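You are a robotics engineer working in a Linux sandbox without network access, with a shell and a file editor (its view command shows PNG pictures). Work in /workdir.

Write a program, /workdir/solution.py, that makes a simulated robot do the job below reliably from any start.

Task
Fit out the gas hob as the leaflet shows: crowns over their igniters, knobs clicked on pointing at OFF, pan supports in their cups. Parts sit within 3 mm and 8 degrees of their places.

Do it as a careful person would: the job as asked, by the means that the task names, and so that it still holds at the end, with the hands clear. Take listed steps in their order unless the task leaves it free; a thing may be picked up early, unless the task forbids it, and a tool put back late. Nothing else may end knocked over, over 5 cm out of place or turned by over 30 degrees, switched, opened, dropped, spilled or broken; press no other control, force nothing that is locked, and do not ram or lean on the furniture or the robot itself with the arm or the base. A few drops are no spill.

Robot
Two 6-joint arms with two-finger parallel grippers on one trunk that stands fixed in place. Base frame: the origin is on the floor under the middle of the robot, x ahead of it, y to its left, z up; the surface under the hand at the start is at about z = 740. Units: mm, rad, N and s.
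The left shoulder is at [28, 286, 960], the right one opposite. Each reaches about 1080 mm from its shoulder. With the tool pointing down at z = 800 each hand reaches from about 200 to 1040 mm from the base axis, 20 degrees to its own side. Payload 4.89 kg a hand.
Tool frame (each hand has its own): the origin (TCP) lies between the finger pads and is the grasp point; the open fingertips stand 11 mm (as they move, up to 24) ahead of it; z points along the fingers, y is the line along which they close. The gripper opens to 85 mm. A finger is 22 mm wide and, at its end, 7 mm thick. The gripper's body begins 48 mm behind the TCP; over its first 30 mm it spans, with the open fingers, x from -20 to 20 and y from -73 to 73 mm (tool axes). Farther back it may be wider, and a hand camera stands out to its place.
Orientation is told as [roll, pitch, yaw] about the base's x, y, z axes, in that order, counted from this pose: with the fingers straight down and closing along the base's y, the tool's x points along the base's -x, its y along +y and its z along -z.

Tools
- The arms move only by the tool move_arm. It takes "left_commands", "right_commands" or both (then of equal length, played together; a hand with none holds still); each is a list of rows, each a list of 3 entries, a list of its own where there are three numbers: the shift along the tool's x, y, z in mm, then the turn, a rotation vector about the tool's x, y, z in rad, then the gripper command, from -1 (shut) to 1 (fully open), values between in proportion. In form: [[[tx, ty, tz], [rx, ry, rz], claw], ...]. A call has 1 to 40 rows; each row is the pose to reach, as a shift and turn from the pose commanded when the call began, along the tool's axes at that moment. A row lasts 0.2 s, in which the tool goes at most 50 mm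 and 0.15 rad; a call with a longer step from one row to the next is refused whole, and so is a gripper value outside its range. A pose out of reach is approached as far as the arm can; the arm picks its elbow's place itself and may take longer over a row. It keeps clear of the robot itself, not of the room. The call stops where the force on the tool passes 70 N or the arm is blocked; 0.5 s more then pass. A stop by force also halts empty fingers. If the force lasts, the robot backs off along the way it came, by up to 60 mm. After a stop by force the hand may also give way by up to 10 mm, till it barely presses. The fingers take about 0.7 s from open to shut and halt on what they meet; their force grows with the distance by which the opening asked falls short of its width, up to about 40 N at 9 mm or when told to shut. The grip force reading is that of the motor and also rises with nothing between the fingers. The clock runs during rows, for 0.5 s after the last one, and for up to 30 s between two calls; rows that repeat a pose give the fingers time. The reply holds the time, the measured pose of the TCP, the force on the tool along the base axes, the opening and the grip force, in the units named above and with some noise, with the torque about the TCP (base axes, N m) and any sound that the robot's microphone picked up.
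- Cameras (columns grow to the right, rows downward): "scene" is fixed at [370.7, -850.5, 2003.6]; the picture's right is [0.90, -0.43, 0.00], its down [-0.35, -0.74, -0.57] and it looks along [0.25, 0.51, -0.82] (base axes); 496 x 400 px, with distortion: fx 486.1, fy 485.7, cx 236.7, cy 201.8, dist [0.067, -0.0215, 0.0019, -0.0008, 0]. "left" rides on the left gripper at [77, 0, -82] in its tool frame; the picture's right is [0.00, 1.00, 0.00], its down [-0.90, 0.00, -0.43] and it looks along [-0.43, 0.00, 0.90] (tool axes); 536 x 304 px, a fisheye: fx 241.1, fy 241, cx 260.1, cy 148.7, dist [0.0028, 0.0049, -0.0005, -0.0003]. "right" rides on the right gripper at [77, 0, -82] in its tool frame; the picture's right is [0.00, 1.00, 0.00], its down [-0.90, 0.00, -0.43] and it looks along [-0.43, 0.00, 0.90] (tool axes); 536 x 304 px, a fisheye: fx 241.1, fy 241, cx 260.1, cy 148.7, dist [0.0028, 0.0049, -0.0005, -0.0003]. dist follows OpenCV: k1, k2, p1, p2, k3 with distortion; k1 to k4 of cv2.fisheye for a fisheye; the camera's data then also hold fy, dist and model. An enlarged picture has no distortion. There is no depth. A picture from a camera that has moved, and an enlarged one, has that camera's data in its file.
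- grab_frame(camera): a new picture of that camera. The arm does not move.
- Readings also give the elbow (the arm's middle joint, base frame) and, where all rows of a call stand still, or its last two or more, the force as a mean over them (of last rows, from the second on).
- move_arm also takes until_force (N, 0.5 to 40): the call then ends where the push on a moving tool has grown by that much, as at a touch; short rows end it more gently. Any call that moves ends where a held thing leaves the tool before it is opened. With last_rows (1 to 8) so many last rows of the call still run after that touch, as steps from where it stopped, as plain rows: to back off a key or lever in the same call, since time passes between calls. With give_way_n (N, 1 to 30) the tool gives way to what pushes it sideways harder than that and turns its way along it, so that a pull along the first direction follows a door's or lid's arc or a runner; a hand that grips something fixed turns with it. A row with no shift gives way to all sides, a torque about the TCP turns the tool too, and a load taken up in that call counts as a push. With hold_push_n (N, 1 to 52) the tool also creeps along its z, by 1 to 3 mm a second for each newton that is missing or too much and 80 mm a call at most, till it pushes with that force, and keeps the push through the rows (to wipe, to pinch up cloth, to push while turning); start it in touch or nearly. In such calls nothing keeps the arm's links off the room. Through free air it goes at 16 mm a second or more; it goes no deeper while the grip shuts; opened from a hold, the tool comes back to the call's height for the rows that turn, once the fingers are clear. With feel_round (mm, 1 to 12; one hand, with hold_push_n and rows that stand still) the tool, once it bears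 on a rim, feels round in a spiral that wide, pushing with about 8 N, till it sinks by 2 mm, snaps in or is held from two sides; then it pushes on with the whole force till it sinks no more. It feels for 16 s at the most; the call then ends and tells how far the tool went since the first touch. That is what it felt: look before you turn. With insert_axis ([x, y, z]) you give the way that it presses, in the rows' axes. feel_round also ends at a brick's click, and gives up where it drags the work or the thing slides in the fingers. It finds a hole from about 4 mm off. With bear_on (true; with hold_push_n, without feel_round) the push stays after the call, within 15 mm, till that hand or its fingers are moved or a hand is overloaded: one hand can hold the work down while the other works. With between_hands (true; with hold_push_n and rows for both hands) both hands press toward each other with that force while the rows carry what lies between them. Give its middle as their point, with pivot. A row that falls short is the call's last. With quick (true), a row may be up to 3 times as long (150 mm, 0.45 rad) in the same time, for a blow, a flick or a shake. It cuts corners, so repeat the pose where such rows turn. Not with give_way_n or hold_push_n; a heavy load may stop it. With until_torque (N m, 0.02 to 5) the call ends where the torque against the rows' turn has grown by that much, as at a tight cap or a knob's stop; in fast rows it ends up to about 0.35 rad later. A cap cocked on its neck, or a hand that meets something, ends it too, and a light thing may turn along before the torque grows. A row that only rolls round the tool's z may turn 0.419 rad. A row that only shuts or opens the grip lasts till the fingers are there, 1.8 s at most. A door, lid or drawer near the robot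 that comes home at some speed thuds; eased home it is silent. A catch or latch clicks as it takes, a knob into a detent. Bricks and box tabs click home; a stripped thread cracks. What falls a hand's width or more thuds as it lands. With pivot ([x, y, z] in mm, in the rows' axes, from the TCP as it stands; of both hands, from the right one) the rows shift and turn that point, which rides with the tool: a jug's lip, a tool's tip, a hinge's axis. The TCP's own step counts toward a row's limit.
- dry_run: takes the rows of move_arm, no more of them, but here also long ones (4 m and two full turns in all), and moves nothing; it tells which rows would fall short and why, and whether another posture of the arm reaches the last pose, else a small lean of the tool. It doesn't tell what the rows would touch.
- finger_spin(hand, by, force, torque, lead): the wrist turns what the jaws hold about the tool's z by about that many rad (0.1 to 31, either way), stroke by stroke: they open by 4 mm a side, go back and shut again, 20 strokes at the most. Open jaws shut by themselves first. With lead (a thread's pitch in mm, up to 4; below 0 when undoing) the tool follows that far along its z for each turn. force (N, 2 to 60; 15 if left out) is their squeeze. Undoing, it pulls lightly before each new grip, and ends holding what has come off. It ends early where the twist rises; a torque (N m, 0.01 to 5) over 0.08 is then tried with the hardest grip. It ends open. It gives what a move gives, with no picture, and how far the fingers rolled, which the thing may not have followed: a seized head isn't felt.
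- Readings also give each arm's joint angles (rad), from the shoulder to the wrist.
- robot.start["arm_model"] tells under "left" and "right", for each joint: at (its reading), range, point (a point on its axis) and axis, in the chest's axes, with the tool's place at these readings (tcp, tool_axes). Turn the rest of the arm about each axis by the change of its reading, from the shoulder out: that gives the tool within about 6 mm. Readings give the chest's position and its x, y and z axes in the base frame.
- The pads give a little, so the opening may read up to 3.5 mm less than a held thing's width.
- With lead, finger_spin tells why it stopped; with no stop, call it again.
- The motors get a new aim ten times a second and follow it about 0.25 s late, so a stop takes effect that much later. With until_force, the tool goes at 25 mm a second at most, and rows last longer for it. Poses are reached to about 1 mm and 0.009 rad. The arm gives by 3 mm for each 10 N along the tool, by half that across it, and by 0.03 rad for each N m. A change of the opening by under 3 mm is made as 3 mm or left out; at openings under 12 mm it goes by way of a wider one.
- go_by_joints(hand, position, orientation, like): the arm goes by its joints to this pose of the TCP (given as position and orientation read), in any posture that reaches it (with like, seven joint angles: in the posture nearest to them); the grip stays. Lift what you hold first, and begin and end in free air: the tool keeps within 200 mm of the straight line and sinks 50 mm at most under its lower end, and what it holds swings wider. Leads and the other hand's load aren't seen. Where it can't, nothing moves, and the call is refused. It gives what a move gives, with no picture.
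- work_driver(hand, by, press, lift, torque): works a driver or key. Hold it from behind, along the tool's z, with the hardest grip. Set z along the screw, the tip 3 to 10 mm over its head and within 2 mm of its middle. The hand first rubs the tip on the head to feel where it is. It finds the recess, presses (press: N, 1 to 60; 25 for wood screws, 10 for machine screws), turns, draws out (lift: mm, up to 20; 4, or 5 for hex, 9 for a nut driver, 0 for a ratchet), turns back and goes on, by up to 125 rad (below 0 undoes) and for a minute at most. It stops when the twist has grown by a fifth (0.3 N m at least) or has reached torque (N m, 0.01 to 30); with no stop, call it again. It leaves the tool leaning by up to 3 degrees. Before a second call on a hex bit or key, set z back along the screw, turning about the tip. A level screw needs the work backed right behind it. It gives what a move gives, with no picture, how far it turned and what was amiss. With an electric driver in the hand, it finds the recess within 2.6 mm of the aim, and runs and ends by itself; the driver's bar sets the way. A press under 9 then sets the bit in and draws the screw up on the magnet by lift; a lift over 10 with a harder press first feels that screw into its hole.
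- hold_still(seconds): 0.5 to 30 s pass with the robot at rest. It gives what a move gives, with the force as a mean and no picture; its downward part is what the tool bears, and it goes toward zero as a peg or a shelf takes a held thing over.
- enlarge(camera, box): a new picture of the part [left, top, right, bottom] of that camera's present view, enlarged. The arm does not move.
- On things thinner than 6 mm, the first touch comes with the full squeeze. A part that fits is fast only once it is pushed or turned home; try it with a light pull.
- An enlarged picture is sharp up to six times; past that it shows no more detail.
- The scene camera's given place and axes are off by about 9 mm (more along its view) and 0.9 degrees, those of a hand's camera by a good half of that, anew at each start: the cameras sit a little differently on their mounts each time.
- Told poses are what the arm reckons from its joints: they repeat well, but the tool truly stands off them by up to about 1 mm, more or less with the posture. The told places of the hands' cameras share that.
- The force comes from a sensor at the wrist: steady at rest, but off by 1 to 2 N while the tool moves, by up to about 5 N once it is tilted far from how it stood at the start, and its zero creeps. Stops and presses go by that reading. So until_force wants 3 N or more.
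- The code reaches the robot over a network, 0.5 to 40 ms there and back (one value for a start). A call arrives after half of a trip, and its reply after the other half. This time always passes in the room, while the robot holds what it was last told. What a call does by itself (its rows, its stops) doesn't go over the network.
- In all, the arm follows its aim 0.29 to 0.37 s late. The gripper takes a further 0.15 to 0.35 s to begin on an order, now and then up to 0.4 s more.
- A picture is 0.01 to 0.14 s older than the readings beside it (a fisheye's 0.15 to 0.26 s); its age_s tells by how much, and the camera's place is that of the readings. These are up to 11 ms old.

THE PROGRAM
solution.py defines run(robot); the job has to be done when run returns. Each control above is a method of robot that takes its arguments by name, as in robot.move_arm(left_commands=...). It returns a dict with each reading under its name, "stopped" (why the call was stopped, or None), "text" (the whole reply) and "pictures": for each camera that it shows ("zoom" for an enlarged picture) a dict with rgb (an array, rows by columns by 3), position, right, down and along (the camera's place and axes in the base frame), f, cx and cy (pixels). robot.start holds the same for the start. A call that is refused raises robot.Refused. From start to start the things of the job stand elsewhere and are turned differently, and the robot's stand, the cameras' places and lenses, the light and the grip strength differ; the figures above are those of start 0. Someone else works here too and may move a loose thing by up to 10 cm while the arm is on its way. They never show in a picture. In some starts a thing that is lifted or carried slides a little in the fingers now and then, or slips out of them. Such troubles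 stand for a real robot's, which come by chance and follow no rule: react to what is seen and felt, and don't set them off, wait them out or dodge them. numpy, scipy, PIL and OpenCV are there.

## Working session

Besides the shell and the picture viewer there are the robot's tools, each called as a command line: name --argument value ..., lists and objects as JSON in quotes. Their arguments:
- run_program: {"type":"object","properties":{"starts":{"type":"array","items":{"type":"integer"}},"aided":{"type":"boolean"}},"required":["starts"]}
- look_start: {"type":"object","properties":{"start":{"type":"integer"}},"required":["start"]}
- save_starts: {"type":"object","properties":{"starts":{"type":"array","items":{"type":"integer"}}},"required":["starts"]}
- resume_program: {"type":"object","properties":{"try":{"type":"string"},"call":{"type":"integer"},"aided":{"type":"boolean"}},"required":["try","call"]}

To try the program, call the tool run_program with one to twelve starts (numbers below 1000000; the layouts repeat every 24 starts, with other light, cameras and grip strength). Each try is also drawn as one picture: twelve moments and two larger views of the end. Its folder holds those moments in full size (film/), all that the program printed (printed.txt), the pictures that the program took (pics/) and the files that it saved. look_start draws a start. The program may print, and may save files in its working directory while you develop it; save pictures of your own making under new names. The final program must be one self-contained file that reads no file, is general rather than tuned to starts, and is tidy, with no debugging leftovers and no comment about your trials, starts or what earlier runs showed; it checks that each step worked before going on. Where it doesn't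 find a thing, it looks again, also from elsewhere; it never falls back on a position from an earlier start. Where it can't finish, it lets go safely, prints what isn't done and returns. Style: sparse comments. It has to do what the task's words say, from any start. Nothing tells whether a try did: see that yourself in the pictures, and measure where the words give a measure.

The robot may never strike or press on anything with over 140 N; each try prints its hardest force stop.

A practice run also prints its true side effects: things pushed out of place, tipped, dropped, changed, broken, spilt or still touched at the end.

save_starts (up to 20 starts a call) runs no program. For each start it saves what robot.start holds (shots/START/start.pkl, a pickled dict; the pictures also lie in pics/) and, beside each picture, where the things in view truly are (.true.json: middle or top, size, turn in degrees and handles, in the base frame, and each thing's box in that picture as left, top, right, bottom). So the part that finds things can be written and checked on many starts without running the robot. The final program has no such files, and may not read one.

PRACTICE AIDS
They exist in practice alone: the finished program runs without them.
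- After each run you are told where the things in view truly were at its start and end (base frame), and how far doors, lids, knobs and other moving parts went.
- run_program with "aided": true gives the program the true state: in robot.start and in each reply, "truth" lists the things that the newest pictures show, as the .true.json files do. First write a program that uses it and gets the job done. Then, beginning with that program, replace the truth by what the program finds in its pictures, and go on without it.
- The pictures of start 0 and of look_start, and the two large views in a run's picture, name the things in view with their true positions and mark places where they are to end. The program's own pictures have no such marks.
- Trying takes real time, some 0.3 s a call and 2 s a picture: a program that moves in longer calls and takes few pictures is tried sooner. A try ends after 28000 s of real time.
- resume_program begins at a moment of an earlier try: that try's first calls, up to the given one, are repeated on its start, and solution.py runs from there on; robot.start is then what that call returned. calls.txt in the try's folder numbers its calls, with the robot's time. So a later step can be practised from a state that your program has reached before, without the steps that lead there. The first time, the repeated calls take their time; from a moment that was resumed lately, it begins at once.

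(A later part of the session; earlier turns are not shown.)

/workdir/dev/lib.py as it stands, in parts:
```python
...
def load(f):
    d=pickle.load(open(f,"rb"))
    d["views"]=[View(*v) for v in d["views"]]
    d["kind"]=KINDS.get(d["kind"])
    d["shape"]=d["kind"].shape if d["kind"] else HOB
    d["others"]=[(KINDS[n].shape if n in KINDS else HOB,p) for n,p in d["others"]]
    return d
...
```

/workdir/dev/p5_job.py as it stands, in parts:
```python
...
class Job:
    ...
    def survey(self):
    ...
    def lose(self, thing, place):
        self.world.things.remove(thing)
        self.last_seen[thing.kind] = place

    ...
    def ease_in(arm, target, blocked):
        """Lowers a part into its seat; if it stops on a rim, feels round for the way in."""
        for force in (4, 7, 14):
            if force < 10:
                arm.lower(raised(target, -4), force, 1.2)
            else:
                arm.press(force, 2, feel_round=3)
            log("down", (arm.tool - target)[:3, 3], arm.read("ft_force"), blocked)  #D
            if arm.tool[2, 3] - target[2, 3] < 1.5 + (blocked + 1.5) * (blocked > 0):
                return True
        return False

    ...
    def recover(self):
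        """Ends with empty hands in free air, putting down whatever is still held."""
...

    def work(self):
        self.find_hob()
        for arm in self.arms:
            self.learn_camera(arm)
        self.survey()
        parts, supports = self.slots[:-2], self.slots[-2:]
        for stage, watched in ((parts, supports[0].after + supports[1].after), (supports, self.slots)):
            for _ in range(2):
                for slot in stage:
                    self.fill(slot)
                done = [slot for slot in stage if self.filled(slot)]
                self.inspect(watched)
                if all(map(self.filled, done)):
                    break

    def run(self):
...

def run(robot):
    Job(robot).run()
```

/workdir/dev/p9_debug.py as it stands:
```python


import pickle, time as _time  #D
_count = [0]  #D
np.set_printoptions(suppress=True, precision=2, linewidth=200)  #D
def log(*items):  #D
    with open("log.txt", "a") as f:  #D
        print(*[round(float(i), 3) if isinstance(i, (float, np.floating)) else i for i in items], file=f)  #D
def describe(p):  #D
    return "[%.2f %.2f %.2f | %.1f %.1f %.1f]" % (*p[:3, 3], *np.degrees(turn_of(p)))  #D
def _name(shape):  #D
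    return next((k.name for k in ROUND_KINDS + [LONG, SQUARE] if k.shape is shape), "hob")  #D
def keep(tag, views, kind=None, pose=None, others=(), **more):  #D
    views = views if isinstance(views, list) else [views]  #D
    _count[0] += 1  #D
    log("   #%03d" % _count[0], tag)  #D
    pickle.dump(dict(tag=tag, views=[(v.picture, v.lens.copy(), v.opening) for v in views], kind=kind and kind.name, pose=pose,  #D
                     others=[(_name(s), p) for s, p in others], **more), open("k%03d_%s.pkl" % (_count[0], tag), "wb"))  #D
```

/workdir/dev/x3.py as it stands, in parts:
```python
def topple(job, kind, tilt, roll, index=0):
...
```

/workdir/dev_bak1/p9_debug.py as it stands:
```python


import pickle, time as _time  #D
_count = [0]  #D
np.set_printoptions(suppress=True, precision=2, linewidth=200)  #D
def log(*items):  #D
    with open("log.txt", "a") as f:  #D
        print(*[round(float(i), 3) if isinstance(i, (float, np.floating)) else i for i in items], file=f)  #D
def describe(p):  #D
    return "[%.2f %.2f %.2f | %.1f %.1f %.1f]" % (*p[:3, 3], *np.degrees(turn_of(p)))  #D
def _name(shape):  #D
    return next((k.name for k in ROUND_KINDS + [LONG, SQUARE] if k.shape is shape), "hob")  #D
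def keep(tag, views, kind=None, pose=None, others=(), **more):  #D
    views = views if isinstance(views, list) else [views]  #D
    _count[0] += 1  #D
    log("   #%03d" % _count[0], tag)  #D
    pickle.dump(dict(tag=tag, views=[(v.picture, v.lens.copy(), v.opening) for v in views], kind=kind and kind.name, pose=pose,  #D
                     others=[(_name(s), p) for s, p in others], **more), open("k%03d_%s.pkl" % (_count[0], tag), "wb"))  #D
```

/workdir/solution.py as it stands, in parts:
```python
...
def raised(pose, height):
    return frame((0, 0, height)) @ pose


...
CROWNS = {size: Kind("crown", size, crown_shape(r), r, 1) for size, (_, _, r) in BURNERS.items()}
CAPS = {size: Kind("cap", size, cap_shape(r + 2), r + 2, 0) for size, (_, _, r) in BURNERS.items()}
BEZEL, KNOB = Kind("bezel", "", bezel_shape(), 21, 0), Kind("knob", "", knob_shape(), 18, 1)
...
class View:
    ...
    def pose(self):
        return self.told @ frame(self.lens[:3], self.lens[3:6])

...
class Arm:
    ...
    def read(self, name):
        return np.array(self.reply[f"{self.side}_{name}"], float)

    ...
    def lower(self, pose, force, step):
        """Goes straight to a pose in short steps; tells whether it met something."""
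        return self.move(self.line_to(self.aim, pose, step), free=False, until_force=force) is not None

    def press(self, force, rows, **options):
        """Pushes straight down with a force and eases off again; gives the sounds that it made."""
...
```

run_program --starts '[7,9,15,16,17,19,20,21,22,23,1,2]' --aided true

```text
start 7: the program ran to its end; ended at 842 s after 429 calls; force stops 0; side effects: none; picture: runs/023_start7/film.png
truly, at the start (base frame, mm): small burner crown middle [740.0, -209.0, 750.0], turned 110.0 degrees; small burner cap middle [848.0, -204.0, 747.0], turned -154.0 degrees; medium burner crown middle [757.0, -300.0, 750.0], turned -6.0 degrees; medium burner cap middle [1053.0, -267.0, 747.0], turned 106.0 degrees; large burner crown middle [738.0, -396.0, 750.0], turned -75.0 degrees; large burner cap middle [1014.0, -499.0, 747.0], turned -166.0 degrees; knob bezel middle [924.0, -237.0, 744.0], turned 155.0 degrees; knob bezel middle [825.0, -371.0, 744.0], turned -177.0 degrees; knob bezel middle [888.0, -333.0, 744.0], turned -91.0 degrees; long pan support middle [642.0, 477.0, 763.0], turned -93.0 degrees; square pan support middle [546.0, -306.0, 763.0], turned 81.0 degrees; hob knob middle [935.0, 356.0, 754.0], turned 72.0 degrees; hob knob middle [902.0, 416.0, 754.0], turned -155.0 degrees; hob knob middle [764.0, 617.0, 754.0], turned 173.0 degrees
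truly, at the end (base frame, mm): small burner crown middle [670.0, 173.0, 793.0], turned -90.0 degrees; small burner cap middle [676.0, 173.0, 803.0], turned -84.0 degrees; medium burner crown middle [844.0, 173.0, 793.0], turned -88.0 degrees; medium burner cap middle [852.0, 173.0, 803.0], turned 76.0 degrees; large burner crown middle [785.0, -44.0, 793.0], turned -90.0 degrees; large burner cap middle [792.0, -43.0, 803.0], turned -166.0 degrees; knob bezel middle [540.0, -10.0, 786.0], turned 135.0 degrees; knob bezel middle [540.0, 140.0, 786.0], turned -141.0 degrees; knob bezel middle [540.0, 65.0, 786.0], turned -61.0 degrees; long pan support middle [764.0, 173.0, 805.0], turned -90.0 degrees; square pan support middle [792.0, -44.0, 805.0], turned 90.0 degrees; hob knob middle [540.0, 65.0, 808.0], turned -90.0 degrees; hob knob middle [540.0, 140.0, 808.0], turned -90.0 degrees; hob knob middle [540.0, -10.0, 808.0], turned -90.0 degrees
The hob is fitted out.

start 9: the program ran to its end; ended at 798 s after 403 calls; force stops 0; side effects: none; picture: runs/023_start9/film.png
truly, at the start (base frame, mm): small burner crown middle [815.0, -296.0, 750.0], turned -107.0 degrees; small burner cap middle [1104.0, -389.0, 747.0], turned 109.0 degrees; medium burner crown middle [706.0, -361.0, 750.0], turned -114.0 degrees; medium burner cap middle [914.0, -270.0, 747.0], turned 180.0 degrees; large burner crown middle [848.0, -511.0, 750.0], turned -61.0 degrees; large burner cap middle [969.0, -545.0, 747.0], turned -113.0 degrees; knob bezel middle [903.0, -405.0, 744.0], turned 139.0 degrees; knob bezel middle [823.0, -379.0, 744.0], turned -113.0 degrees; knob bezel middle [661.0, -536.0, 744.0], turned 176.0 degrees; long pan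 support middle [666.0, 369.0, 763.0], turned -88.0 degrees; square pan support middle [556.0, -364.0, 763.0], turned -89.0 degrees; hob knob middle [882.0, 306.0, 754.0], turned 134.0 degrees; hob knob middle [939.0, 387.0, 754.0], turned 113.0 degrees; hob knob middle [975.0, 478.0, 754.0], turned 55.0 degrees
truly, at the end (base frame, mm): small burner crown middle [670.0, 122.0, 793.0], turned -90.0 degrees; small burner cap middle [678.0, 122.0, 803.0], turned -141.0 degrees; medium burner crown middle [845.0, 123.0, 793.0], turned -90.0 degrees; medium burner cap middle [852.0, 123.0, 803.0], turned 170.0 degrees; large burner crown middle [785.0, -93.0, 793.0], turned -90.0 degrees; large burner cap middle [792.0, -94.0, 803.0], turned -43.0 degrees; knob bezel middle [540.0, -60.0, 786.0], turned 179.0 degrees; knob bezel middle [540.0, 14.0, 786.0], turned -73.0 degrees; knob bezel middle [540.0, 90.0, 786.0], turned -123.0 degrees; long pan support middle [765.0, 122.0, 805.0], turned -90.0 degrees; square pan support middle [793.0, -93.0, 805.0], turned -90.0 degrees; hob knob middle [540.0, 90.0, 808.0], turned -90.0 degrees; hob knob middle [540.0, 15.0, 808.0], turned -90.0 degrees; hob knob middle [540.0, -60.0, 808.0], turned -90.0 degrees
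The hob is fitted out.

start 15: the program ran to its end; ended at 814 s after 409 calls; force stops 0; side effects: none; picture: runs/023_start15/film.png
truly, at the start (base frame, mm): small burner crown middle [753.0, -335.0, 750.0], turned 163.0 degrees; small burner cap middle [955.0, -305.0, 747.0], turned 50.0 degrees; medium burner crown middle [797.0, -462.0, 750.0], turned -5.0 degrees; medium burner cap middle [928.0, -392.0, 747.0], turned -90.0 degrees; large burner crown middle [743.0, -586.0, 750.0], turned -123.0 degrees; large burner cap middle [853.0, -606.0, 747.0], turned -107.0 degrees; knob bezel middle [1107.0, -288.0, 744.0], turned 153.0 degrees; knob bezel middle [842.0, -308.0, 744.0], turned -129.0 degrees; knob bezel middle [1040.0, -549.0, 744.0], turned -129.0 degrees; long pan support middle [656.0, 374.0, 763.0], turned -91.0 degrees; square pan support middle [561.0, -441.0, 763.0], turned -87.0 degrees; hob knob middle [973.0, 279.0, 754.0], turned -107.0 degrees; hob knob middle [916.0, 404.0, 754.0], turned -123.0 degrees; hob knob middle [879.0, 488.0, 754.0], turned -53.0 degrees
truly, at the end (base frame, mm): small burner crown middle [670.0, 73.0, 793.0], turned -90.0 degrees; small burner cap middle [677.0, 73.0, 803.0], turned 100.0 degrees; medium burner crown middle [845.0, 73.0, 793.0], turned -90.0 degrees; medium burner cap middle [852.0, 73.0, 803.0], turned -59.0 degrees; large burner crown middle [785.0, -143.0, 793.0], turned -90.0 degrees; large burner cap middle [792.0, -143.0, 803.0], turned -109.0 degrees; knob bezel middle [540.0, -110.0, 786.0], turned -47.0 degrees; knob bezel middle [540.0, 40.0, 786.0], turned -8.0 degrees; knob bezel middle [540.0, -35.0, 786.0], turned 71.0 degrees; long pan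 support middle [764.0, 73.0, 805.0], turned -90.0 degrees; square pan support middle [792.0, -143.0, 805.0], turned -90.0 degrees; hob knob middle [540.0, -110.0, 808.0], turned -90.0 degrees; hob knob middle [540.0, -35.0, 808.0], turned -90.0 degrees; hob knob middle [540.0, 40.0, 808.0], turned -90.0 degrees
The hob is fitted out.

start 16: the program ran to its end; ended at 815 s after 406 calls; force stops 0; side effects: none; picture: runs/023_start16/film.png
truly, at the start (base frame, mm): small burner crown middle [839.0, -307.0, 750.0], turned -110.0 degrees; small burner cap middle [916.0, -361.0, 747.0], turned -94.0 degrees; medium burner crown middle [711.0, -426.0, 750.0], turned -155.0 degrees; medium burner cap middle [919.0, -449.0, 747.0], turned -58.0 degrees; large burner crown middle [755.0, -544.0, 750.0], turned 149.0 degrees; large burner cap middle [826.0, -397.0, 747.0], turned 96.0 degrees; knob bezel middle [1035.0, -362.0, 744.0], turned 87.0 degrees; knob bezel middle [1001.0, -520.0, 744.0], turned -168.0 degrees; knob bezel middle [851.0, -564.0, 744.0], turned -119.0 degrees; long pan support middle [680.0, 371.0, 763.0], turned -88.0 degrees; square pan support middle [547.0, -412.0, 763.0], turned 90.0 degrees; hob knob middle [823.0, 237.0, 754.0], turned 66.0 degrees; hob knob middle [899.0, 342.0, 754.0], turned -63.0 degrees; hob knob middle [997.0, 386.0, 754.0], turned 3.0 degrees
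truly, at the end (base frame, mm): small burner crown middle [669.0, 73.0, 793.0], turned -90.0 degrees; small burner cap middle [676.0, 73.0, 803.0], turned -54.0 degrees; medium burner crown middle [844.0, 73.0, 793.0], turned -90.0 degrees; medium burner cap middle [851.0, 73.0, 803.0], turned -9.0 degrees; large burner crown middle [784.0, -143.0, 793.0], turned -90.0 degrees; large burner cap middle [792.0, -144.0, 803.0], turned 145.0 degrees; knob bezel middle [540.0, -110.0, 786.0], turned -83.0 degrees; knob bezel middle [540.0, -35.0, 786.0], turned 31.0 degrees; knob bezel middle [540.0, 40.0, 786.0], turned -69.0 degrees; long pan support middle [765.0, 73.0, 805.0], turned -90.0 degrees; square pan support middle [792.0, -143.0, 805.0], turned 90.0 degrees; hob knob middle [540.0, 40.0, 808.0], turned -90.0 degrees; hob knob middle [540.0, -35.0, 808.0], turned -90.0 degrees; hob knob middle [540.0, -110.0, 808.0], turned -90.0 degrees
The hob is fitted out.

start 17: the program ran to its end; ended at 844 s after 420 calls; force stops 0; side effects: none; picture: runs/023_start17/film.png
truly, at the start (base frame, mm): small burner crown middle [717.0, -345.0, 750.0], turned -74.0 degrees; small burner cap middle [601.0, -526.0, 747.0], turned -127.0 degrees; medium burner crown middle [733.0, -425.0, 750.0], turned -116.0 degrees; medium burner cap middle [851.0, -459.0, 747.0], turned -96.0 degrees; large burner crown middle [772.0, -606.0, 750.0], turned 60.0 degrees; large burner cap middle [876.0, -558.0, 747.0], turned 85.0 degrees; knob bezel middle [1045.0, -384.0, 744.0], turned -63.0 degrees; knob bezel middle [879.0, -385.0, 744.0], turned 164.0 degrees; knob bezel middle [1099.0, -495.0, 744.0], turned -102.0 degrees; long pan support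 middle [617.0, 403.0, 763.0], turned 155.0 degrees; square pan support middle [564.0, -385.0, 763.0], turned -89.0 degrees; hob knob middle [1035.0, 324.0, 754.0], turned -135.0 degrees; hob knob middle [956.0, 297.0, 754.0], turned -143.0 degrees; hob knob middle [816.0, 389.0, 754.0], turned 106.0 degrees
truly, at the end (base frame, mm): small burner crown middle [670.0, 73.0, 793.0], turned -90.0 degrees; small burner cap middle [677.0, 73.0, 803.0], turned -17.0 degrees; medium burner crown middle [845.0, 73.0, 793.0], turned -92.0 degrees; medium burner cap middle [852.0, 73.0, 803.0], turned -45.0 degrees; large burner crown middle [784.0, -142.0, 793.0], turned -89.0 degrees; large burner cap middle [792.0, -143.0, 803.0], turned 104.0 degrees; knob bezel middle [540.0, -35.0, 786.0], turned 137.0 degrees; knob bezel middle [540.0, 40.0, 786.0], turned -155.0 degrees; knob bezel middle [540.0, -110.0, 786.0], turned 66.0 degrees; long pan support middle [764.0, 73.0, 805.0], turned 90.0 degrees; square pan support middle [792.0, -143.0, 805.0], turned -90.0 degrees; hob knob middle [540.0, -110.0, 808.0], turned -90.0 degrees; hob knob middle [540.0, -35.0, 808.0], turned -90.0 degrees; hob knob middle [540.0, 40.0, 808.0], turned -90.0 degrees
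The hob is fitted out.

start 19: the program ran to its end; ended at 792 s after 398 calls; force stops 0; side effects: none; picture: runs/023_start19/film.png
truly, at the start (base frame, mm): small burner crown middle [759.0, -248.0, 750.0], turned 76.0 degrees; small burner cap middle [1057.0, -390.0, 747.0], turned 37.0 degrees; medium burner crown middle [753.0, -328.0, 750.0], turned 165.0 degrees; medium burner cap middle [882.0, -387.0, 747.0], turned -75.0 degrees; large burner crown middle [598.0, -511.0, 750.0], turned 103.0 degrees; large burner cap middle [848.0, -518.0, 747.0], turned 104.0 degrees; knob bezel middle [854.0, -309.0, 744.0], turned -164.0 degrees; knob bezel middle [999.0, -307.0, 744.0], turned 147.0 degrees; knob bezel middle [973.0, -458.0, 744.0], turned -132.0 degrees; long pan support middle [607.0, 460.0, 763.0], turned -1.0 degrees; square pan support middle [576.0, -348.0, 763.0], turned -2.0 degrees; hob knob middle [825.0, 320.0, 754.0], turned 95.0 degrees; hob knob middle [947.0, 386.0, 754.0], turned 153.0 degrees; hob knob middle [900.0, 564.0, 754.0], turned 164.0 degrees
truly, at the end (base frame, mm): small burner crown middle [670.0, 123.0, 793.0], turned -89.0 degrees; small burner cap middle [677.0, 123.0, 803.0], turned 138.0 degrees; medium burner crown middle [845.0, 123.0, 793.0], turned -90.0 degrees; medium burner cap middle [852.0, 123.0, 803.0], turned -46.0 degrees; large burner crown middle [785.0, -94.0, 793.0], turned -91.0 degrees; large burner cap middle [792.0, -95.0, 803.0], turned 164.0 degrees; knob bezel middle [541.0, 90.0, 786.0], turned -133.0 degrees; knob bezel middle [540.0, -60.0, 786.0], turned -24.0 degrees; knob bezel middle [540.0, 15.0, 786.0], turned -92.0 degrees; long pan support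 middle [764.0, 123.0, 805.0], turned -90.0 degrees; square pan support middle [793.0, -93.0, 805.0], turned 0.0 degrees; hob knob middle [540.0, 90.0, 808.0], turned -90.0 degrees; hob knob middle [540.0, -60.0, 808.0], turned -90.0 degrees; hob knob middle [540.0, 15.0, 808.0], turned -90.0 degrees
The hob is fitted out.

start 20: the program ran to its end; ended at 821 s after 417 calls; force stops 0; side effects: none; picture: runs/023_start20/film.png
truly, at the start (base frame, mm): small burner crown middle [726.0, -336.0, 750.0], turned -75.0 degrees; small burner cap middle [834.0, -335.0, 747.0], turned -104.0 degrees; medium burner crown middle [760.0, -466.0, 750.0], turned -152.0 degrees; medium burner cap middle [846.0, -452.0, 747.0], turned -85.0 degrees; large burner crown middle [713.0, -603.0, 750.0], turned -72.0 degrees; large burner cap middle [848.0, -580.0, 747.0], turned 69.0 degrees; knob bezel middle [1081.0, -337.0, 744.0], turned -104.0 degrees; knob bezel middle [943.0, -324.0, 744.0], turned 142.0 degrees; knob bezel middle [933.0, -482.0, 744.0], turned 75.0 degrees; long pan support middle [638.0, 323.0, 763.0], turned -92.0 degrees; square pan support middle [569.0, -447.0, 763.0], turned -87.0 degrees; hob knob middle [1066.0, 252.0, 754.0], turned -169.0 degrees; hob knob middle [962.0, 314.0, 754.0], turned 44.0 degrees; hob knob middle [926.0, 497.0, 754.0], turned -71.0 degrees
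truly, at the end (base frame, mm): small burner crown middle [671.0, 73.0, 793.0], turned -90.0 degrees; small burner cap middle [677.0, 73.0, 803.0], turned -36.0 degrees; medium burner crown middle [845.0, 73.0, 793.0], turned -90.0 degrees; medium burner cap middle [853.0, 73.0, 803.0], turned -57.0 degrees; large burner crown middle [785.0, -143.0, 793.0], turned -90.0 degrees; large burner cap middle [792.0, -143.0, 803.0], turned 99.0 degrees; knob bezel middle [540.0, -110.0, 786.0], turned 56.0 degrees; knob bezel middle [540.0, -35.0, 786.0], turned -129.0 degrees; knob bezel middle [540.0, 40.0, 786.0], turned 118.0 degrees; long pan support middle [764.0, 72.0, 805.0], turned -90.0 degrees; square pan support middle [793.0, -143.0, 805.0], turned -90.0 degrees; hob knob middle [540.0, -110.0, 808.0], turned -90.0 degrees; hob knob middle [540.0, -35.0, 808.0], turned -90.0 degrees; hob knob middle [540.0, 40.0, 808.0], turned -90.0 degrees
The hob is fitted out.

start 21: the program ran to its end; ended at 838 s after 440 calls; force stops 0; side effects: none; picture: runs/023_start21/film.png
truly, at the start (base frame, mm): small burner crown middle [737.0, -233.0, 750.0], turned -65.0 degrees; small burner cap middle [812.0, -278.0, 747.0], turned -92.0 degrees; medium burner crown middle [713.0, -316.0, 750.0], turned -126.0 degrees; medium burner cap middle [932.0, -254.0, 747.0], turned -78.0 degrees; large burner crown middle [722.0, -423.0, 750.0], turned -38.0 degrees; large burner cap middle [1042.0, -257.0, 747.0], turned 143.0 degrees; knob bezel middle [917.0, -421.0, 744.0], turned -177.0 degrees; knob bezel middle [831.0, -352.0, 744.0], turned 90.0 degrees; knob bezel middle [906.0, -525.0, 744.0], turned 83.0 degrees; long pan support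 middle [643.0, 447.0, 763.0], turned -90.0 degrees; square pan support middle [562.0, -286.0, 763.0], turned -92.0 degrees; hob knob middle [1049.0, 287.0, 754.0], turned 87.0 degrees; hob knob middle [950.0, 370.0, 754.0], turned 80.0 degrees; hob knob middle [890.0, 539.0, 754.0], turned 173.0 degrees
truly, at the end (base frame, mm): small burner crown middle [670.0, 173.0, 793.0], turned -89.0 degrees; small burner cap middle [677.0, 173.0, 803.0], turned -132.0 degrees; medium burner crown middle [845.0, 173.0, 793.0], turned -90.0 degrees; medium burner cap middle [853.0, 172.0, 803.0], turned -57.0 degrees; large burner crown middle [785.0, -43.0, 793.0], turned -90.0 degrees; large burner cap middle [792.0, -44.0, 803.0], turned -127.0 degrees; knob bezel middle [540.0, 65.0, 786.0], turned 163.0 degrees; knob bezel middle [540.0, 140.0, 786.0], turned 130.0 degrees; knob bezel middle [540.0, -10.0, 786.0], turned 118.0 degrees; long pan support middle [765.0, 173.0, 805.0], turned -90.0 degrees; square pan support middle [792.0, -44.0, 805.0], turned -90.0 degrees; hob knob middle [540.0, -10.0, 808.0], turned -90.0 degrees; hob knob middle [540.0, 65.0, 808.0], turned -90.0 degrees; hob knob middle [540.0, 140.0, 808.0], turned -90.0 degrees
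The hob is fitted out.

start 22: the program ran to its end; ended at 856 s after 441 calls; force stops 0; side effects: none; picture: runs/023_start22/film.png
truly, at the start (base frame, mm): small burner crown middle [730.0, -199.0, 750.0], turned 72.0 degrees; small burner cap middle [863.0, -215.0, 747.0], turned -102.0 degrees; medium burner crown middle [834.0, -313.0, 750.0], turned -149.0 degrees; medium burner cap middle [1040.0, -344.0, 747.0], turned 103.0 degrees; large burner crown middle [635.0, -454.0, 750.0], turned 29.0 degrees; large burner cap middle [858.0, -502.0, 747.0], turned 106.0 degrees; knob bezel middle [942.0, -305.0, 744.0], turned -14.0 degrees; knob bezel middle [970.0, -233.0, 744.0], turned 76.0 degrees; knob bezel middle [936.0, -394.0, 744.0], turned -11.0 degrees; long pan support middle [639.0, 478.0, 763.0], turned 68.0 degrees; square pan support middle [572.0, -300.0, 763.0], turned -90.0 degrees; hob knob middle [1056.0, 286.0, 754.0], turned -51.0 degrees; hob knob middle [962.0, 398.0, 754.0], turned 63.0 degrees; hob knob middle [872.0, 444.0, 754.0], turned 179.0 degrees
truly, at the end (base frame, mm): small burner crown middle [670.0, 173.0, 793.0], turned -90.0 degrees; small burner cap middle [677.0, 172.0, 803.0], turned -143.0 degrees; medium burner crown middle [844.0, 173.0, 793.0], turned -90.0 degrees; medium burner cap middle [852.0, 173.0, 803.0], turned 132.0 degrees; large burner crown middle [784.0, -43.0, 793.0], turned -90.0 degrees; large burner cap middle [792.0, -42.0, 803.0], turned 76.0 degrees; knob bezel middle [540.0, 65.0, 786.0], turned 16.0 degrees; knob bezel middle [540.0, -10.0, 786.0], turned 66.0 degrees; knob bezel middle [540.0, 139.0, 786.0], turned 30.0 degrees; long pan support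 middle [765.0, 174.0, 805.0], turned 90.0 degrees; square pan support middle [792.0, -43.0, 805.0], turned -90.0 degrees; hob knob middle [540.0, -10.0, 808.0], turned -90.0 degrees; hob knob middle [540.0, 65.0, 808.0], turned -90.0 degrees; hob knob middle [540.0, 140.0, 808.0], turned -90.0 degrees
The hob is fitted out.

start 23: the program ran to its end; ended at 806 s after 406 calls; force stops 0; side effects: none; picture: runs/023_start23/film.png
truly, at the start (base frame, mm): small burner crown middle [704.0, -339.0, 750.0], turned -68.0 degrees; small burner cap middle [816.0, -342.0, 747.0], turned -158.0 degrees; medium burner crown middle [715.0, -436.0, 750.0], turned 75.0 degrees; medium burner cap middle [824.0, -442.0, 747.0], turned -83.0 degrees; large burner crown middle [745.0, -585.0, 750.0], turned 162.0 degrees; large burner cap middle [923.0, -569.0, 747.0], turned 99.0 degrees; knob bezel middle [1038.0, -314.0, 744.0], turned -137.0 degrees; knob bezel middle [608.0, -535.0, 744.0], turned 65.0 degrees; knob bezel middle [1083.0, -402.0, 744.0], turned -96.0 degrees; long pan support middle [585.0, 418.0, 763.0], turned -177.0 degrees; square pan support middle [547.0, -384.0, 763.0], turned -89.0 degrees; hob knob middle [799.0, 383.0, 754.0], turned 62.0 degrees; hob knob middle [881.0, 313.0, 754.0], turned 149.0 degrees; hob knob middle [981.0, 399.0, 754.0], turned -154.0 degrees
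truly, at the end (base frame, mm): small burner crown middle [670.0, 73.0, 793.0], turned -90.0 degrees; small burner cap middle [677.0, 73.0, 803.0], turned -159.0 degrees; medium burner crown middle [844.0, 73.0, 793.0], turned -91.0 degrees; medium burner cap middle [851.0, 73.0, 803.0], turned -44.0 degrees; large burner crown middle [785.0, -142.0, 793.0], turned -90.0 degrees; large burner cap middle [792.0, -142.0, 803.0], turned 59.0 degrees; knob bezel middle [540.0, -35.0, 786.0], turned 93.0 degrees; knob bezel middle [540.0, 40.0, 786.0], turned 146.0 degrees; knob bezel middle [540.0, -110.0, 786.0], turned 84.0 degrees; long pan support middle [765.0, 72.0, 805.0], turned 90.0 degrees; square pan support middle [793.0, -143.0, 805.0], turned -90.0 degrees; hob knob middle [540.0, 40.0, 808.0], turned -90.0 degrees; hob knob middle [540.0, -35.0, 808.0], turned -90.0 degrees; hob knob middle [540.0, -110.0, 808.0], turned -90.0 degrees
The hob is fitted out.

start 1: the program ran to its end; ended at 788 s after 411 calls; force stops 0; side effects: none; picture: runs/023_start1/film.png
truly, at the start (base frame, mm): small burner crown middle [731.0, -281.0, 750.0], turned -67.0 degrees; small burner cap middle [815.0, -293.0, 747.0], turned 5.0 degrees; medium burner crown middle [729.0, -364.0, 750.0], turned -125.0 degrees; medium burner cap middle [977.0, -388.0, 747.0], turned -2.0 degrees; large burner crown middle [788.0, -511.0, 750.0], turned 13.0 degrees; large burner cap middle [928.0, -534.0, 747.0], turned 127.0 degrees; knob bezel middle [899.0, -293.0, 744.0], turned -34.0 degrees; knob bezel middle [1086.0, -219.0, 744.0], turned 139.0 degrees; knob bezel middle [861.0, -370.0, 744.0], turned 163.0 degrees; long pan support middle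 [674.0, 402.0, 763.0], turned -85.0 degrees; square pan support middle [562.0, -383.0, 763.0], turned 165.0 degrees; hob knob middle [895.0, 304.0, 754.0], turned 118.0 degrees; hob knob middle [891.0, 362.0, 754.0], turned -85.0 degrees; hob knob middle [901.0, 516.0, 754.0], turned 20.0 degrees
truly, at the end (base frame, mm): small burner crown middle [669.0, 123.0, 793.0], turned -90.0 degrees; small burner cap middle [677.0, 122.0, 803.0], turned 35.0 degrees; medium burner crown middle [845.0, 123.0, 793.0], turned -90.0 degrees; medium burner cap middle [852.0, 124.0, 803.0], turned 28.0 degrees; large burner crown middle [784.0, -93.0, 793.0], turned -90.0 degrees; large burner cap middle [791.0, -93.0, 803.0], turned 167.0 degrees; knob bezel middle [540.0, 15.0, 786.0], turned -3.0 degrees; knob bezel middle [540.0, -60.0, 786.0], turned -69.0 degrees; knob bezel middle [540.0, 90.0, 786.0], turned -152.0 degrees; long pan support middle [765.0, 124.0, 805.0], turned -90.0 degrees; square pan support middle [792.0, -93.0, 805.0], turned -180.0 degrees; hob knob middle [540.0, 15.0, 808.0], turned -90.0 degrees; hob knob middle [540.0, 90.0, 808.0], turned -90.0 degrees; hob knob middle [540.0, -60.0, 808.0], turned -90.0 degrees
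The hob is fitted out.

start 2: the program ran to its end; ended at 815 s after 405 calls; force stops 0; side effects: none; picture: runs/023_start2/film.png
truly, at the start (base frame, mm): small burner crown middle [720.0, -282.0, 750.0], turned 80.0 degrees; small burner cap middle [807.0, -274.0, 747.0], turned -4.0 degrees; medium burner crown middle [791.0, -367.0, 750.0], turned -6.0 degrees; medium burner cap middle [957.0, -297.0, 747.0], turned 17.0 degrees; large burner crown middle [769.0, -566.0, 750.0], turned -94.0 degrees; large burner cap middle [899.0, -533.0, 747.0], turned 138.0 degrees; knob bezel middle [874.0, -278.0, 744.0], turned 162.0 degrees; knob bezel middle [742.0, -454.0, 744.0], turned -106.0 degrees; knob bezel middle [1107.0, -349.0, 744.0], turned 93.0 degrees; long pan support middle [687.0, 370.0, 763.0], turned -93.0 degrees; square pan support middle [574.0, -385.0, 763.0], turned -88.0 degrees; hob knob middle [914.0, 325.0, 754.0], turned 103.0 degrees; hob knob middle [1022.0, 373.0, 754.0], turned -126.0 degrees; hob knob middle [960.0, 462.0, 754.0], turned 54.0 degrees
truly, at the end (base frame, mm): small burner crown middle [670.0, 122.0, 793.0], turned -90.0 degrees; small burner cap middle [677.0, 122.0, 803.0], turned 46.0 degrees; medium burner crown middle [845.0, 122.0, 793.0], turned -90.0 degrees; medium burner cap middle [852.0, 122.0, 803.0], turned 47.0 degrees; large burner crown middle [785.0, -94.0, 793.0], turned -90.0 degrees; large burner cap middle [792.0, -94.0, 803.0], turned 108.0 degrees; knob bezel middle [540.0, 15.0, 786.0], turned 132.0 degrees; knob bezel middle [540.0, 90.0, 786.0], turned -56.0 degrees; knob bezel middle [540.0, -60.0, 786.0], turned -120.0 degrees; long pan support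 middle [764.0, 124.0, 805.0], turned -90.0 degrees; square pan support middle [792.0, -94.0, 805.0], turned -90.0 degrees; hob knob middle [540.0, 90.0, 808.0], turned -90.0 degrees; hob knob middle [540.0, -60.0, 808.0], turned -90.0 degrees; hob knob middle [540.0, 15.0, 808.0], turned -90.0 degrees
The hob is fitted out.
```

```bash
cd /workdir; cp -r dev dev_bak2; python3 dev/summ.py 023 | cut -c1-170 | head -120
```

```text
### 023_start1 picks 15 relays 0
   #062 long support left | TROUBLE (row 11 (left hand): the held thing left the tool) t 621.8 [718.3 267.6 878.5] 0.0
   #075 long support left | sight long support [-0.68 -1.27 3.42 | -1.3 0.5 0.0] 0.927
### 023_start15 picks 16 relays 1
   #032 large cap right | sight large cap [-0.00 0.00 0.00 | -0.0 0.0 -0.0] 0.006
   #032 large cap right | TROUBLE the large cap is not where it should be t 262.0 [ 854.4 -604.8  798.8] 80.7
   #067 long support left | down [-0.26  0.3   2.36] [-1.6  0.8 -8.1] 0
   #067 long support left | press 14 {'feel_round': 3} [ 1.4 -2.1 -6.4]   or is held from two sides
### 023_start16 picks 15 relays 1
   #058 right knob right | push [ 0.68 -0.25 -2.19] [2.5 2.1 4.6]  snap
### 023_start17 picks 16 relays 1
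   #033 large cap right | press 14 {'feel_round': 3} [-3.2 -2.5 13.1]  None
   #034 large cap right | seated? [-2.22 -0.92 0.85 | 0.1 0.2 -0.0]
   #034 large cap right | TROUBLE the large cap does not sit right t 294.7 [ 791.7 -140.   852.8] 81.6
   #067 long support left | down [-0.17 -0.12  2.93] [-0.9 -1.  -8.3] 0
   #067 long support left | press 14 {'feel_round': 3} [ 0.2 -0.5 -4. ]   or is held from two sides
### 023_start19 picks 15 relays 1
   #058 right knob left | held [-0.92 0.37 -3.05 | 0.2 -0.8 -0.1] 1.04 11.9
### 023_start2 picks 15 relays 1
### 023_start20 picks 16 relays 1
   #066 square support right | TROUBLE (row 6 (right hand): the held thing left the tool) t 711.7 [ 551.3 -437.4  904.5] 0.0
### 023_start21 picks 17 relays 2
   #045 middle bezel right | TROUBLE lifting was stopped (stopped in row 4 (right hand): the held thing left the tool) t 442.9 [ 905.4 -526.   802.7] 30.8
   #062 right knob right | push [ 0.67 -0.03 -2.69] [0.2 0.2 3.5]  snap
   #064 inspect medium cap left | seated? [-0.93 1.94 -0.35 | -0.0 -0.3 -0.1]
   #080 inspect square support left | sight square support [1.04 0.33 -3.21 | -0.2 0.0 0.2] 0.812
### 023_start22 picks 18 relays 3
   #023 large crown right | sight large crown [0.74 1.11 0.03 | -0.0 -0.0 -0.0] 0.042
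   #023 large crown right | TROUBLE the large crown is not where it should be t 153.8 [ 631.2 -448.1  806.3] 76.4
   #081 inspect square support left | sight square support [2.58 1.06 -3.35 | -0.0 -0.0 -0.0] 0.87
### 023_start23 picks 15 relays 1
### 023_start7 picks 16 relays 0
   #027 medium crown left | down [-0.44  0.24  2.07] [-4.2  1.3  0.3] 0
   #027 medium crown left | press 14 {'feel_round': 3} [ 2.9 -2.   9.8]  None
   #035 medium cap right | TROUBLE (row 4 (right hand): the held thing left the tool) t 344.0 [1047.4 -268.1  873.6] 9.4
   #053 left knob left | sight knob [-1.16 -0.04 -0.03 | -0.0 0.0 -0.2] 0.014
   #053 left knob left | TROUBLE the knob is not where it should be t 564.7 [766.3 617.1 815.2] 22.6
   #058 middle knob left | held [0.25 -0.59 -5.30 | -0.0 1.2 0.0] 0.971 12.1
   #069 long support left | down [-0.7   0.04  2.66] [ 0.7  1.2 -9. ] 0
   #069 long support left | press 14 {'feel_round': 3} [ 1.4  0.4 -3.2]   or is held from two sides
### 023_start9 picks 15 relays 1
```

View /workdir/runs/023_start9/film.png

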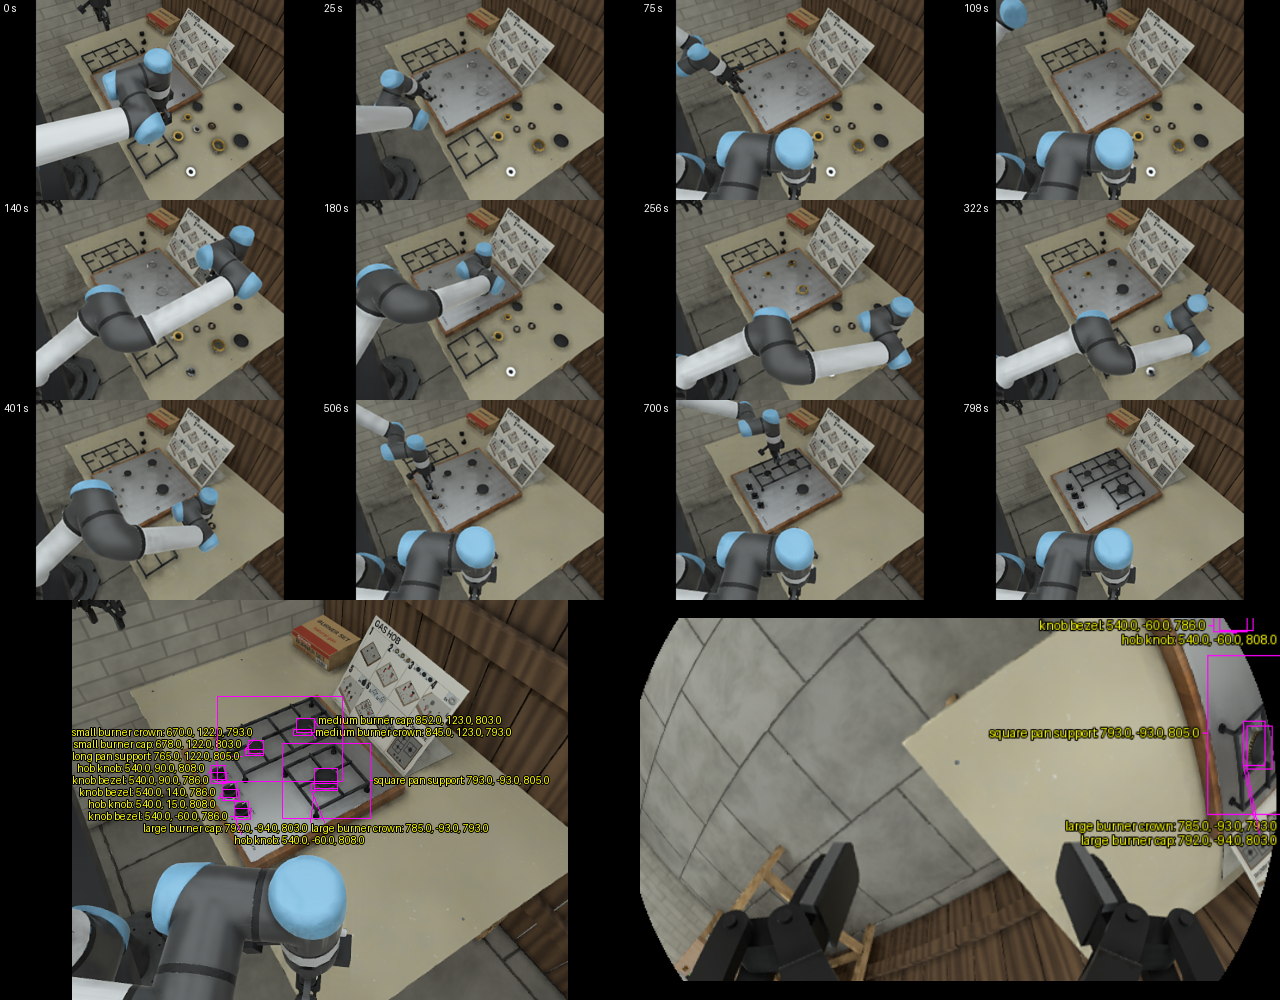

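```bash
cd /workdir; grep -n -A16 "== long support" runs/023_start15/log.txt | cut -c1-200 | grep -v "#0"; echo; grep -A22 "== large cap" runs/023_start17/log.txt | cut -c1-200 | grep -v "#0"; echo;  grep -A16 "== medium crown" runs/023_start7/log.txt | cut -c1-200 | grep -v "#0"; echo; grep -h "^down" runs/023*/log.txt | awk '{print $0}' | wc -l
```

```text
220:== long support left True [655.86 372.84] [ 0.    0.   -0.16] [0.  0.  0.3] t 662.7
222-sight long support [-0.40 -0.41 0.98 | -0.0 0.0 0.0] 0.902
223-shut 6.0 6 42.3 [-0.3  2.1  1.5]
225-held [0.07 -0.29 0.57 | -0.3 0.1 0.0] 0.821 6.0
226-target [-0.07 -0.65 0.09 | -0.0 -0.0 -0.0] 0.555
227-trim [-0.16 -0.3   9.06] [-0.8  0.6 -9.1]
228-down [0.04 0.2  2.46] [-1.4  0.9 -8. ] 0
229-down [-0.26  0.3   2.36] [-1.6  0.8 -8.1] 0
230-press 14 {'feel_round': 3} [ 1.4 -2.1 -6.4]   or is held from two sides; the commanded pose is now the measured one
231-down [-1.56  1.8   0.06] [ 1.4 -2.1 -6.4] 0
233-sight long support [1.38 0.06 -0.79 | -0.0 0.2 0.1] 0.822
234-seated? [1.38 0.06 -0.79 | -0.0 0.2 0.1]
235-== square support right True [ 559.85 -440.59] [-0.14 -0.05 -0.31] [-0.15  0.03  0.17] t 679.1

== large cap right True [ 876.34 -557.75] [-0.    0.    0.02] [ 0.    0.   -0.51] t 246.8
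sight large cap [-0.12 0.21 -0.05 | -0.0 0.0 0.0] 0.951
shut 69.2 70.0 48.6 [0.7 0.  0.6]
held [0.02 0.02 1.19 | -1.2 -3.4 -0.0] 0.735 69.2
target [0.05 -0.22 0.24 | 0.0 -0.0 -0.0] 0.802
trim [ 0.06 -0.16 10.71] [ 0.3  0.  -1.5]
down [ 0.06 -0.16  1.81] [ 0.4 -0.2 -1.8] 0
down [0.36 0.04 1.51] [0.  0.2 0.7] 0
press 14 {'feel_round': 3} [-3.2 -2.5 13.1]  None
down [ 0.76  3.04 -0.19] [ 0.4 -0.4  0.6] 0
sight large cap [-2.22 -0.92 0.85 | 0.1 0.2 -0.0] 0.926
seated? [-2.22 -0.92 0.85 | 0.1 0.2 -0.0]
TROUBLE the large cap does not sit right t 294.7 [ 791.7 -140.   852.8] 81.6 
== large cap right True [ 791.96 -140.34] [ 0.    0.   -0.85] [ 0.    0.   -0.16] t 299.5
sight large cap [-0.27 -0.46 -0.13 | -0.0 -0.0 0.0] 0.963
shut 69.5 70.0 48.9 [-0.2  1.2  2.8]
held [0.29 0.40 -0.57 | -0.1 -0.3 -0.0] 0.756 69.5
target [-0.20 0.08 0.08 | 0.0 -0.0 -0.0] 0.785
trim [ 0.15 -0.02 10.67] [ 0.5  0.1 -1.7]
down [-0.05  0.18  0.27] [0.6 0.2 0.3] 0
sight large cap [0.05 -0.00 0.84 | 0.0 0.3 0.0] 0.963
seated? [0.05 -0.00 0.84 | 0.0 0.3 0.0]
== medium cap right True [ 851.24 -458.24] [ 0.15  0.01 -0.05] [ 0.14  0.04 -0.29] t 321.7
sight medium cap [0.54 0.13 0.10 | 0.0 0.0 -0.0] 0.928
shut 57.6 58.0 49.3 [0.6 0.2 0. ]
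held [-0.23 0.29 -0.41 | 0.1 -0.2 0.0] 0.959 57.6
target [0.08 -0.06 0.06 | 0.0 -0.0 0.0] 0.709
trim [-0.71  0.66 11.73] [ 0.8  0.2 -1.2]
down [0.09 0.26 0.13] [ 0.3 -0.1  0.5] 0
sight medium cap [-0.23 -0.11 1.09 | 0.1 0.3 0.0] 0.928

== medium crown left True [ 757.81 -292.21] [0.4  0.14 2.81] [-0.32  0.28  0.71] t 124.9
sight medium crown [-1.38 -1.43 -0.87 | 0.0 -0.0 0.1] 0.647
shut 52.6 53.5 46.2 [-0.5 -0.5  2.4]
held [0.07 1.81 1.30 | 0.4 -0.1 -0.1] 0.59 52.6
target [-0.03 0.01 0.03 | 0.0 -0.0 0.0] 0.784
trim [-0.24  0.24 18.57] [ 0.5 -0.4 -0.1]
down [-0.44  0.24  5.77] [-0.1  0.3 -0.5] 0
down [-0.44  0.24  2.07] [-4.2  1.3  0.3] 0
press 14 {'feel_round': 3} [ 2.9 -2.   9.8]  None
down [-2.74  1.54 -0.03] [ 0.3 -0.5  0.4] 0
sight medium crown [-0.79 0.82 -1.31 | -0.1 0.0 2.4] 0.581
seated? [-0.79 0.82 -1.31 | -0.1 0.0 2.4]
== small crown right True [ 733.81 -211.16] [-0.  -0.   2.2] [ 0.    0.   -0.09] t 191.6

188
```

```bash
cd /workdir; for s in 7 15 17 1 2; do grep -A20 "== long support" runs/023_start$s/log.txt | grep -E "^(held|trim|down|press|seated)" | cut -c1-150; echo; done; grep -h "^push" runs/023*/log.txt | head -40; grep -i "feel_round" runs/023_start15/calls.txt | cut -c1-300
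```

```text
held [1.27 -0.08 0.87 | 0.1 0.2 0.0] 0.852 5.9
trim [ 0.   -0.46  9.36] [ 0.8  0.  -9.1]
down [-0.3  -0.06  3.16] [ 0.1  1.2 -8.2] 0
down [-0.7   0.04  2.66] [ 0.7  1.2 -9. ] 0
press 14 {'feel_round': 3} [ 1.4  0.4 -3.2]   or is held from two sides; the commanded pose is now the measured one
down [-2.9   0.14 -0.14] [ 1.4  0.4 -3.2] 0
seated? [1.46 0.11 -1.25 | 0.1 0.3 -0.0]
held [-0.19 0.29 -0.52 | 0.1 0.1 -0.1] 0.903 5.9

held [0.07 -0.29 0.57 | -0.3 0.1 0.0] 0.821 6.0
trim [-0.16 -0.3   9.06] [-0.8  0.6 -9.1]
down [0.04 0.2  2.46] [-1.4  0.9 -8. ] 0
down [-0.26  0.3   2.36] [-1.6  0.8 -8.1] 0
press 14 {'feel_round': 3} [ 1.4 -2.1 -6.4]   or is held from two sides; the commanded pose is now the measured one
down [-1.56  1.8   0.06] [ 1.4 -2.1 -6.4] 0
seated? [1.38 0.06 -0.79 | -0.0 0.2 0.1]
held [-0.07 -0.20 -0.13 | -0.0 -0.0 -0.1] 0.978 6.0

held [-1.52 0.34 0.81 | -0.0 -0.1 0.0] 0.925 6.0
trim [0.43 0.08 8.83] [-0.5 -0.4 -8.9]
down [ 0.03 -0.32  2.93] [-0.5 -0.6 -8.5] 0
down [-0.17 -0.12  2.93] [-0.9 -1.  -8.3] 0
press 14 {'feel_round': 3} [ 0.2 -0.5 -4. ]   or is held from two sides; the commanded pose is now the measured one
down [-2.57 -0.82 -0.17] [ 0.2 -0.5 -4. ] 0
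seated? [-1.33 0.21 -0.55 | -0.1 -0.2 -0.0]
held [-0.70 -0.06 -0.71 | -0.0 0.3 -0.2] 0.909 6.0

held [-0.91 -1.03 0.40 | -0.2 0.1 -0.0] 0.888 5.9
trim [ 0.12 -0.35  8.92] [ 0.2 -0.2 -8.1]
down [ 0.42 -0.65  2.02] [ 0.2 -0.8 -8.2] 0
down [-0.08 -0.35 -0.58] [-0.7 -1.  -8.4] 0
seated? [-0.29 0.45 -1.24 | -0.0 -0.1 0.0]
held [-0.89 0.24 -0.43 | 0.1 0.1 -0.1] 0.898 5.9
trim [0.17 0.43 8.93] [-0.5  1.  -5.7]

held [-1.08 -0.18 0.81 | -0.1 0.4 0.1] 0.872 5.9
trim [-0.19 -0.21  9.34] [-0.1  0.3 -9.3]
down [-0.29  0.19  0.04] [-0.8  0.3 -7.8] 0
seated? [0.86 -0.55 -0.21 | 0.0 0.3 -0.0]
held [-0.64 -0.12 -0.58 | -0.0 0.2 0.2] 0.846 5.9
trim [ 0.13 -0.23  8.71] [ 0.8  0.5 -4.9]
down [-0.67  0.67 -1.19] [ 2.2  0.7 -4.4] 0

push [-0.3  -1.46 -0.25] [ 0.5 -0.2  3.4]  snap
push [-0.55 -0.76 -0.61] [-2.5  1.7  2.5]  snap
push [-0.08 -1.25 -0.42] [-1.5  0.7  3.1]  snap
push [-0.16  1.23  0.07] [-2.8  2.9  3.1]  snap
push [ 0.51  1.3  -0.39] [-3.3  3.2  4. ]  snap
push [ 0.37 -0.45 -1.31] [-4.7  1.1  1.8]  snap
push [-0.96 -0.48 -0.77] [-4.1  3.   3.3]  snap
push [-0.05 -1.34 -0.85] [-1.3 -0.6  3.3]  snap
push [ 0.68 -0.25 -2.19] [2.5 2.1 4.6]  snap
push [-1.09 -1.47 -0.54] [-4.2  1.3  2.7]  snap
push [-1.36 -1.2  -0.12] [-4.3  2.   2.8]  snap
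push [ 0.44 -0.66 -1.09] [-3.1  0.   2.6]  snap
push [ 1.99  0.27 -0.28] [1.2 0.9 1.9]  snap
push [ 1.56 -0.23 -0.36] [-0.7  1.9  2.9]  snap
push [ 1.55  0.44 -0.03] [ 1.7 -0.4  1.7]  snap
push [ 0.97 -1.03 -0.11] [ 1.8 -1.4  3.3]  snap
push [ 2.12 -0.69 -0.22] [-2.5  2.5  3.5]  snap
push [ 1.36 -0.57  0.29] [-0.4  1.3  3.4]  snap
push [0.81 0.82 0.18] [-0.1  0.8  3.6]  snap
push [ 1.39  0.62 -0.05] [-2.7  2.7  3.3]  snap
push [-0.45  0.06 -0.99] [ 0.3 -0.6  2.7]  snap
push [ 1.14 -1.05 -0.04] [-3.5  1.1  2.2]  snap
push [ 0.59 -0.52 -1.45] [ 2.3 -1.8  2. ]  snap
push [ 0.67 -0.03 -2.69] [0.2 0.2 3.5]  snap
push [ 0.77 -1.71  0.39] [-0.6  0.   2.2]  snap
push [ 1.77 -1.88 -0.21] [-2.1  2.8  3. ]  snap
push [ 1.16 -0.17 -1.37] [-0.9 -0.4  2.2]  snap
push [-0.17  1.36  0.06] [0.2 1.4 3.6]  snap
push [ 0.17  1.23 -0.07] [0.8 0.4 2.9]  snap
push [ 0.03 -0.45 -1.76] [2.3 1.2 4.3]  snap
push [-1.58 -0.06 -0.36] [0.  0.2 1.4]  snap
push [-2.28 -0.2  -1.36] [-2.2  3.1  3. ]  snap
push [-1.34  0.29 -0.24] [-2.1  3.5  2.8]  snap
push [ 1.35  0.58 -0.27] [0.9 0.1 2.8]  snap
push [ 0.51  0.87 -0.96] [-2.2  2.5  3.5]  snap
push [-0.02  0.51 -1.03] [ 0.7 -1.   2.1]  snap
```

```bash
cd /workdir; python3 - <<'E'
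def sub(f,a,b):
    s=open(f).read(); assert s.count(a)==1,(f,a,s.count(a)); open(f,"w").write(s.replace(a,b))
J="dev/p5_job.py"
sub(J,'''        """Lowers a part into its seat; if it stops on a rim, feels round for the way in."""
        for force in (4, 7, 14):
            if force < 10:
                arm.lower(raised(target, -4), force, 1.2)
            else:
                arm.press(force, 2, feel_round=3)
''','''        """Lowers a part into its seat; if it stops short, gives way to the seat, and at last feels round for it."""
        for attempt in (lambda: arm.lower(raised(target, -4), 4, 1.2), lambda: arm.press(7, 8, give_way_n=2),
                        lambda: arm.press(14, 2, feel_round=3)):
            attempt()
''')
sub(J,'''        self.survey()
        parts, supports''','''        self.survey()
        self.disturb()  #D
        parts, supports''')
sub(J,'''    def work(self):''','''    def disturb(self): pass  #D
    def work(self):''')
x=open("dev/x3.py").read()
x=x[:x.index("def run(robot)")]+'''
def disturb(job):
    pick = int(abs(job.arms[0].robot.start["right_position"][0]) * 10) % 3
    sets = (((CAPS["large"], np.pi, 0), (KNOB, np.pi, 0), (CROWNS["medium"], np.pi, 0), (KNOB, np.pi / 2, 0.7)),
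            ((CAPS["small"], np.pi, 0), (KNOB, 2.27, np.pi / 2), (CROWNS["large"], np.pi, 0), (KNOB, np.pi, 0)),
            ((CAPS["medium"], np.pi, 0), (CROWNS["small"], np.pi, 0), (KNOB, np.pi / 2, 0.7), (CROWNS["medium"], np.pi / 2, np.pi - 1.05)))
    things = []
    for kind, tilt, roll in sets[pick]:
        try:
            things.append(topple(job, kind, tilt, roll))
        except Exception:
            import traceback; log("CRASH", traceback.format_exc())
            job.recover()
    for thing in things:
        job.lose(thing, thing.pose[:3, 3] + (20, -15, 0))
    log("==== disturbed")
Job.disturb = disturb
'''
open("dev/x4.py","w").write(x)
E
cat dev/p[1-5]_*.py dev/p9_debug.py dev/x4.py > solution.py; python3 -m py_compile solution.py; python3 - <<'E'
import pickle
for s in range(0,24):
    d=pickle.load(open(f"/workdir/shots/{s}/start.pkl","rb")); print(s,int(abs(d["right_position"][0])*10)%3,end="; ")
E
```

```text
0 1; 1 0; 2 1; 3 1; 4 2; 5 0; 6 2; 7 0; 8 2; 9 0; 10 2; 11 0; 12 1; 13 2; 14 1; 15 2; 16 1; 17 2; 18 0; 19 2; 20 1; 21 1; 22 1; 23 0; 
```

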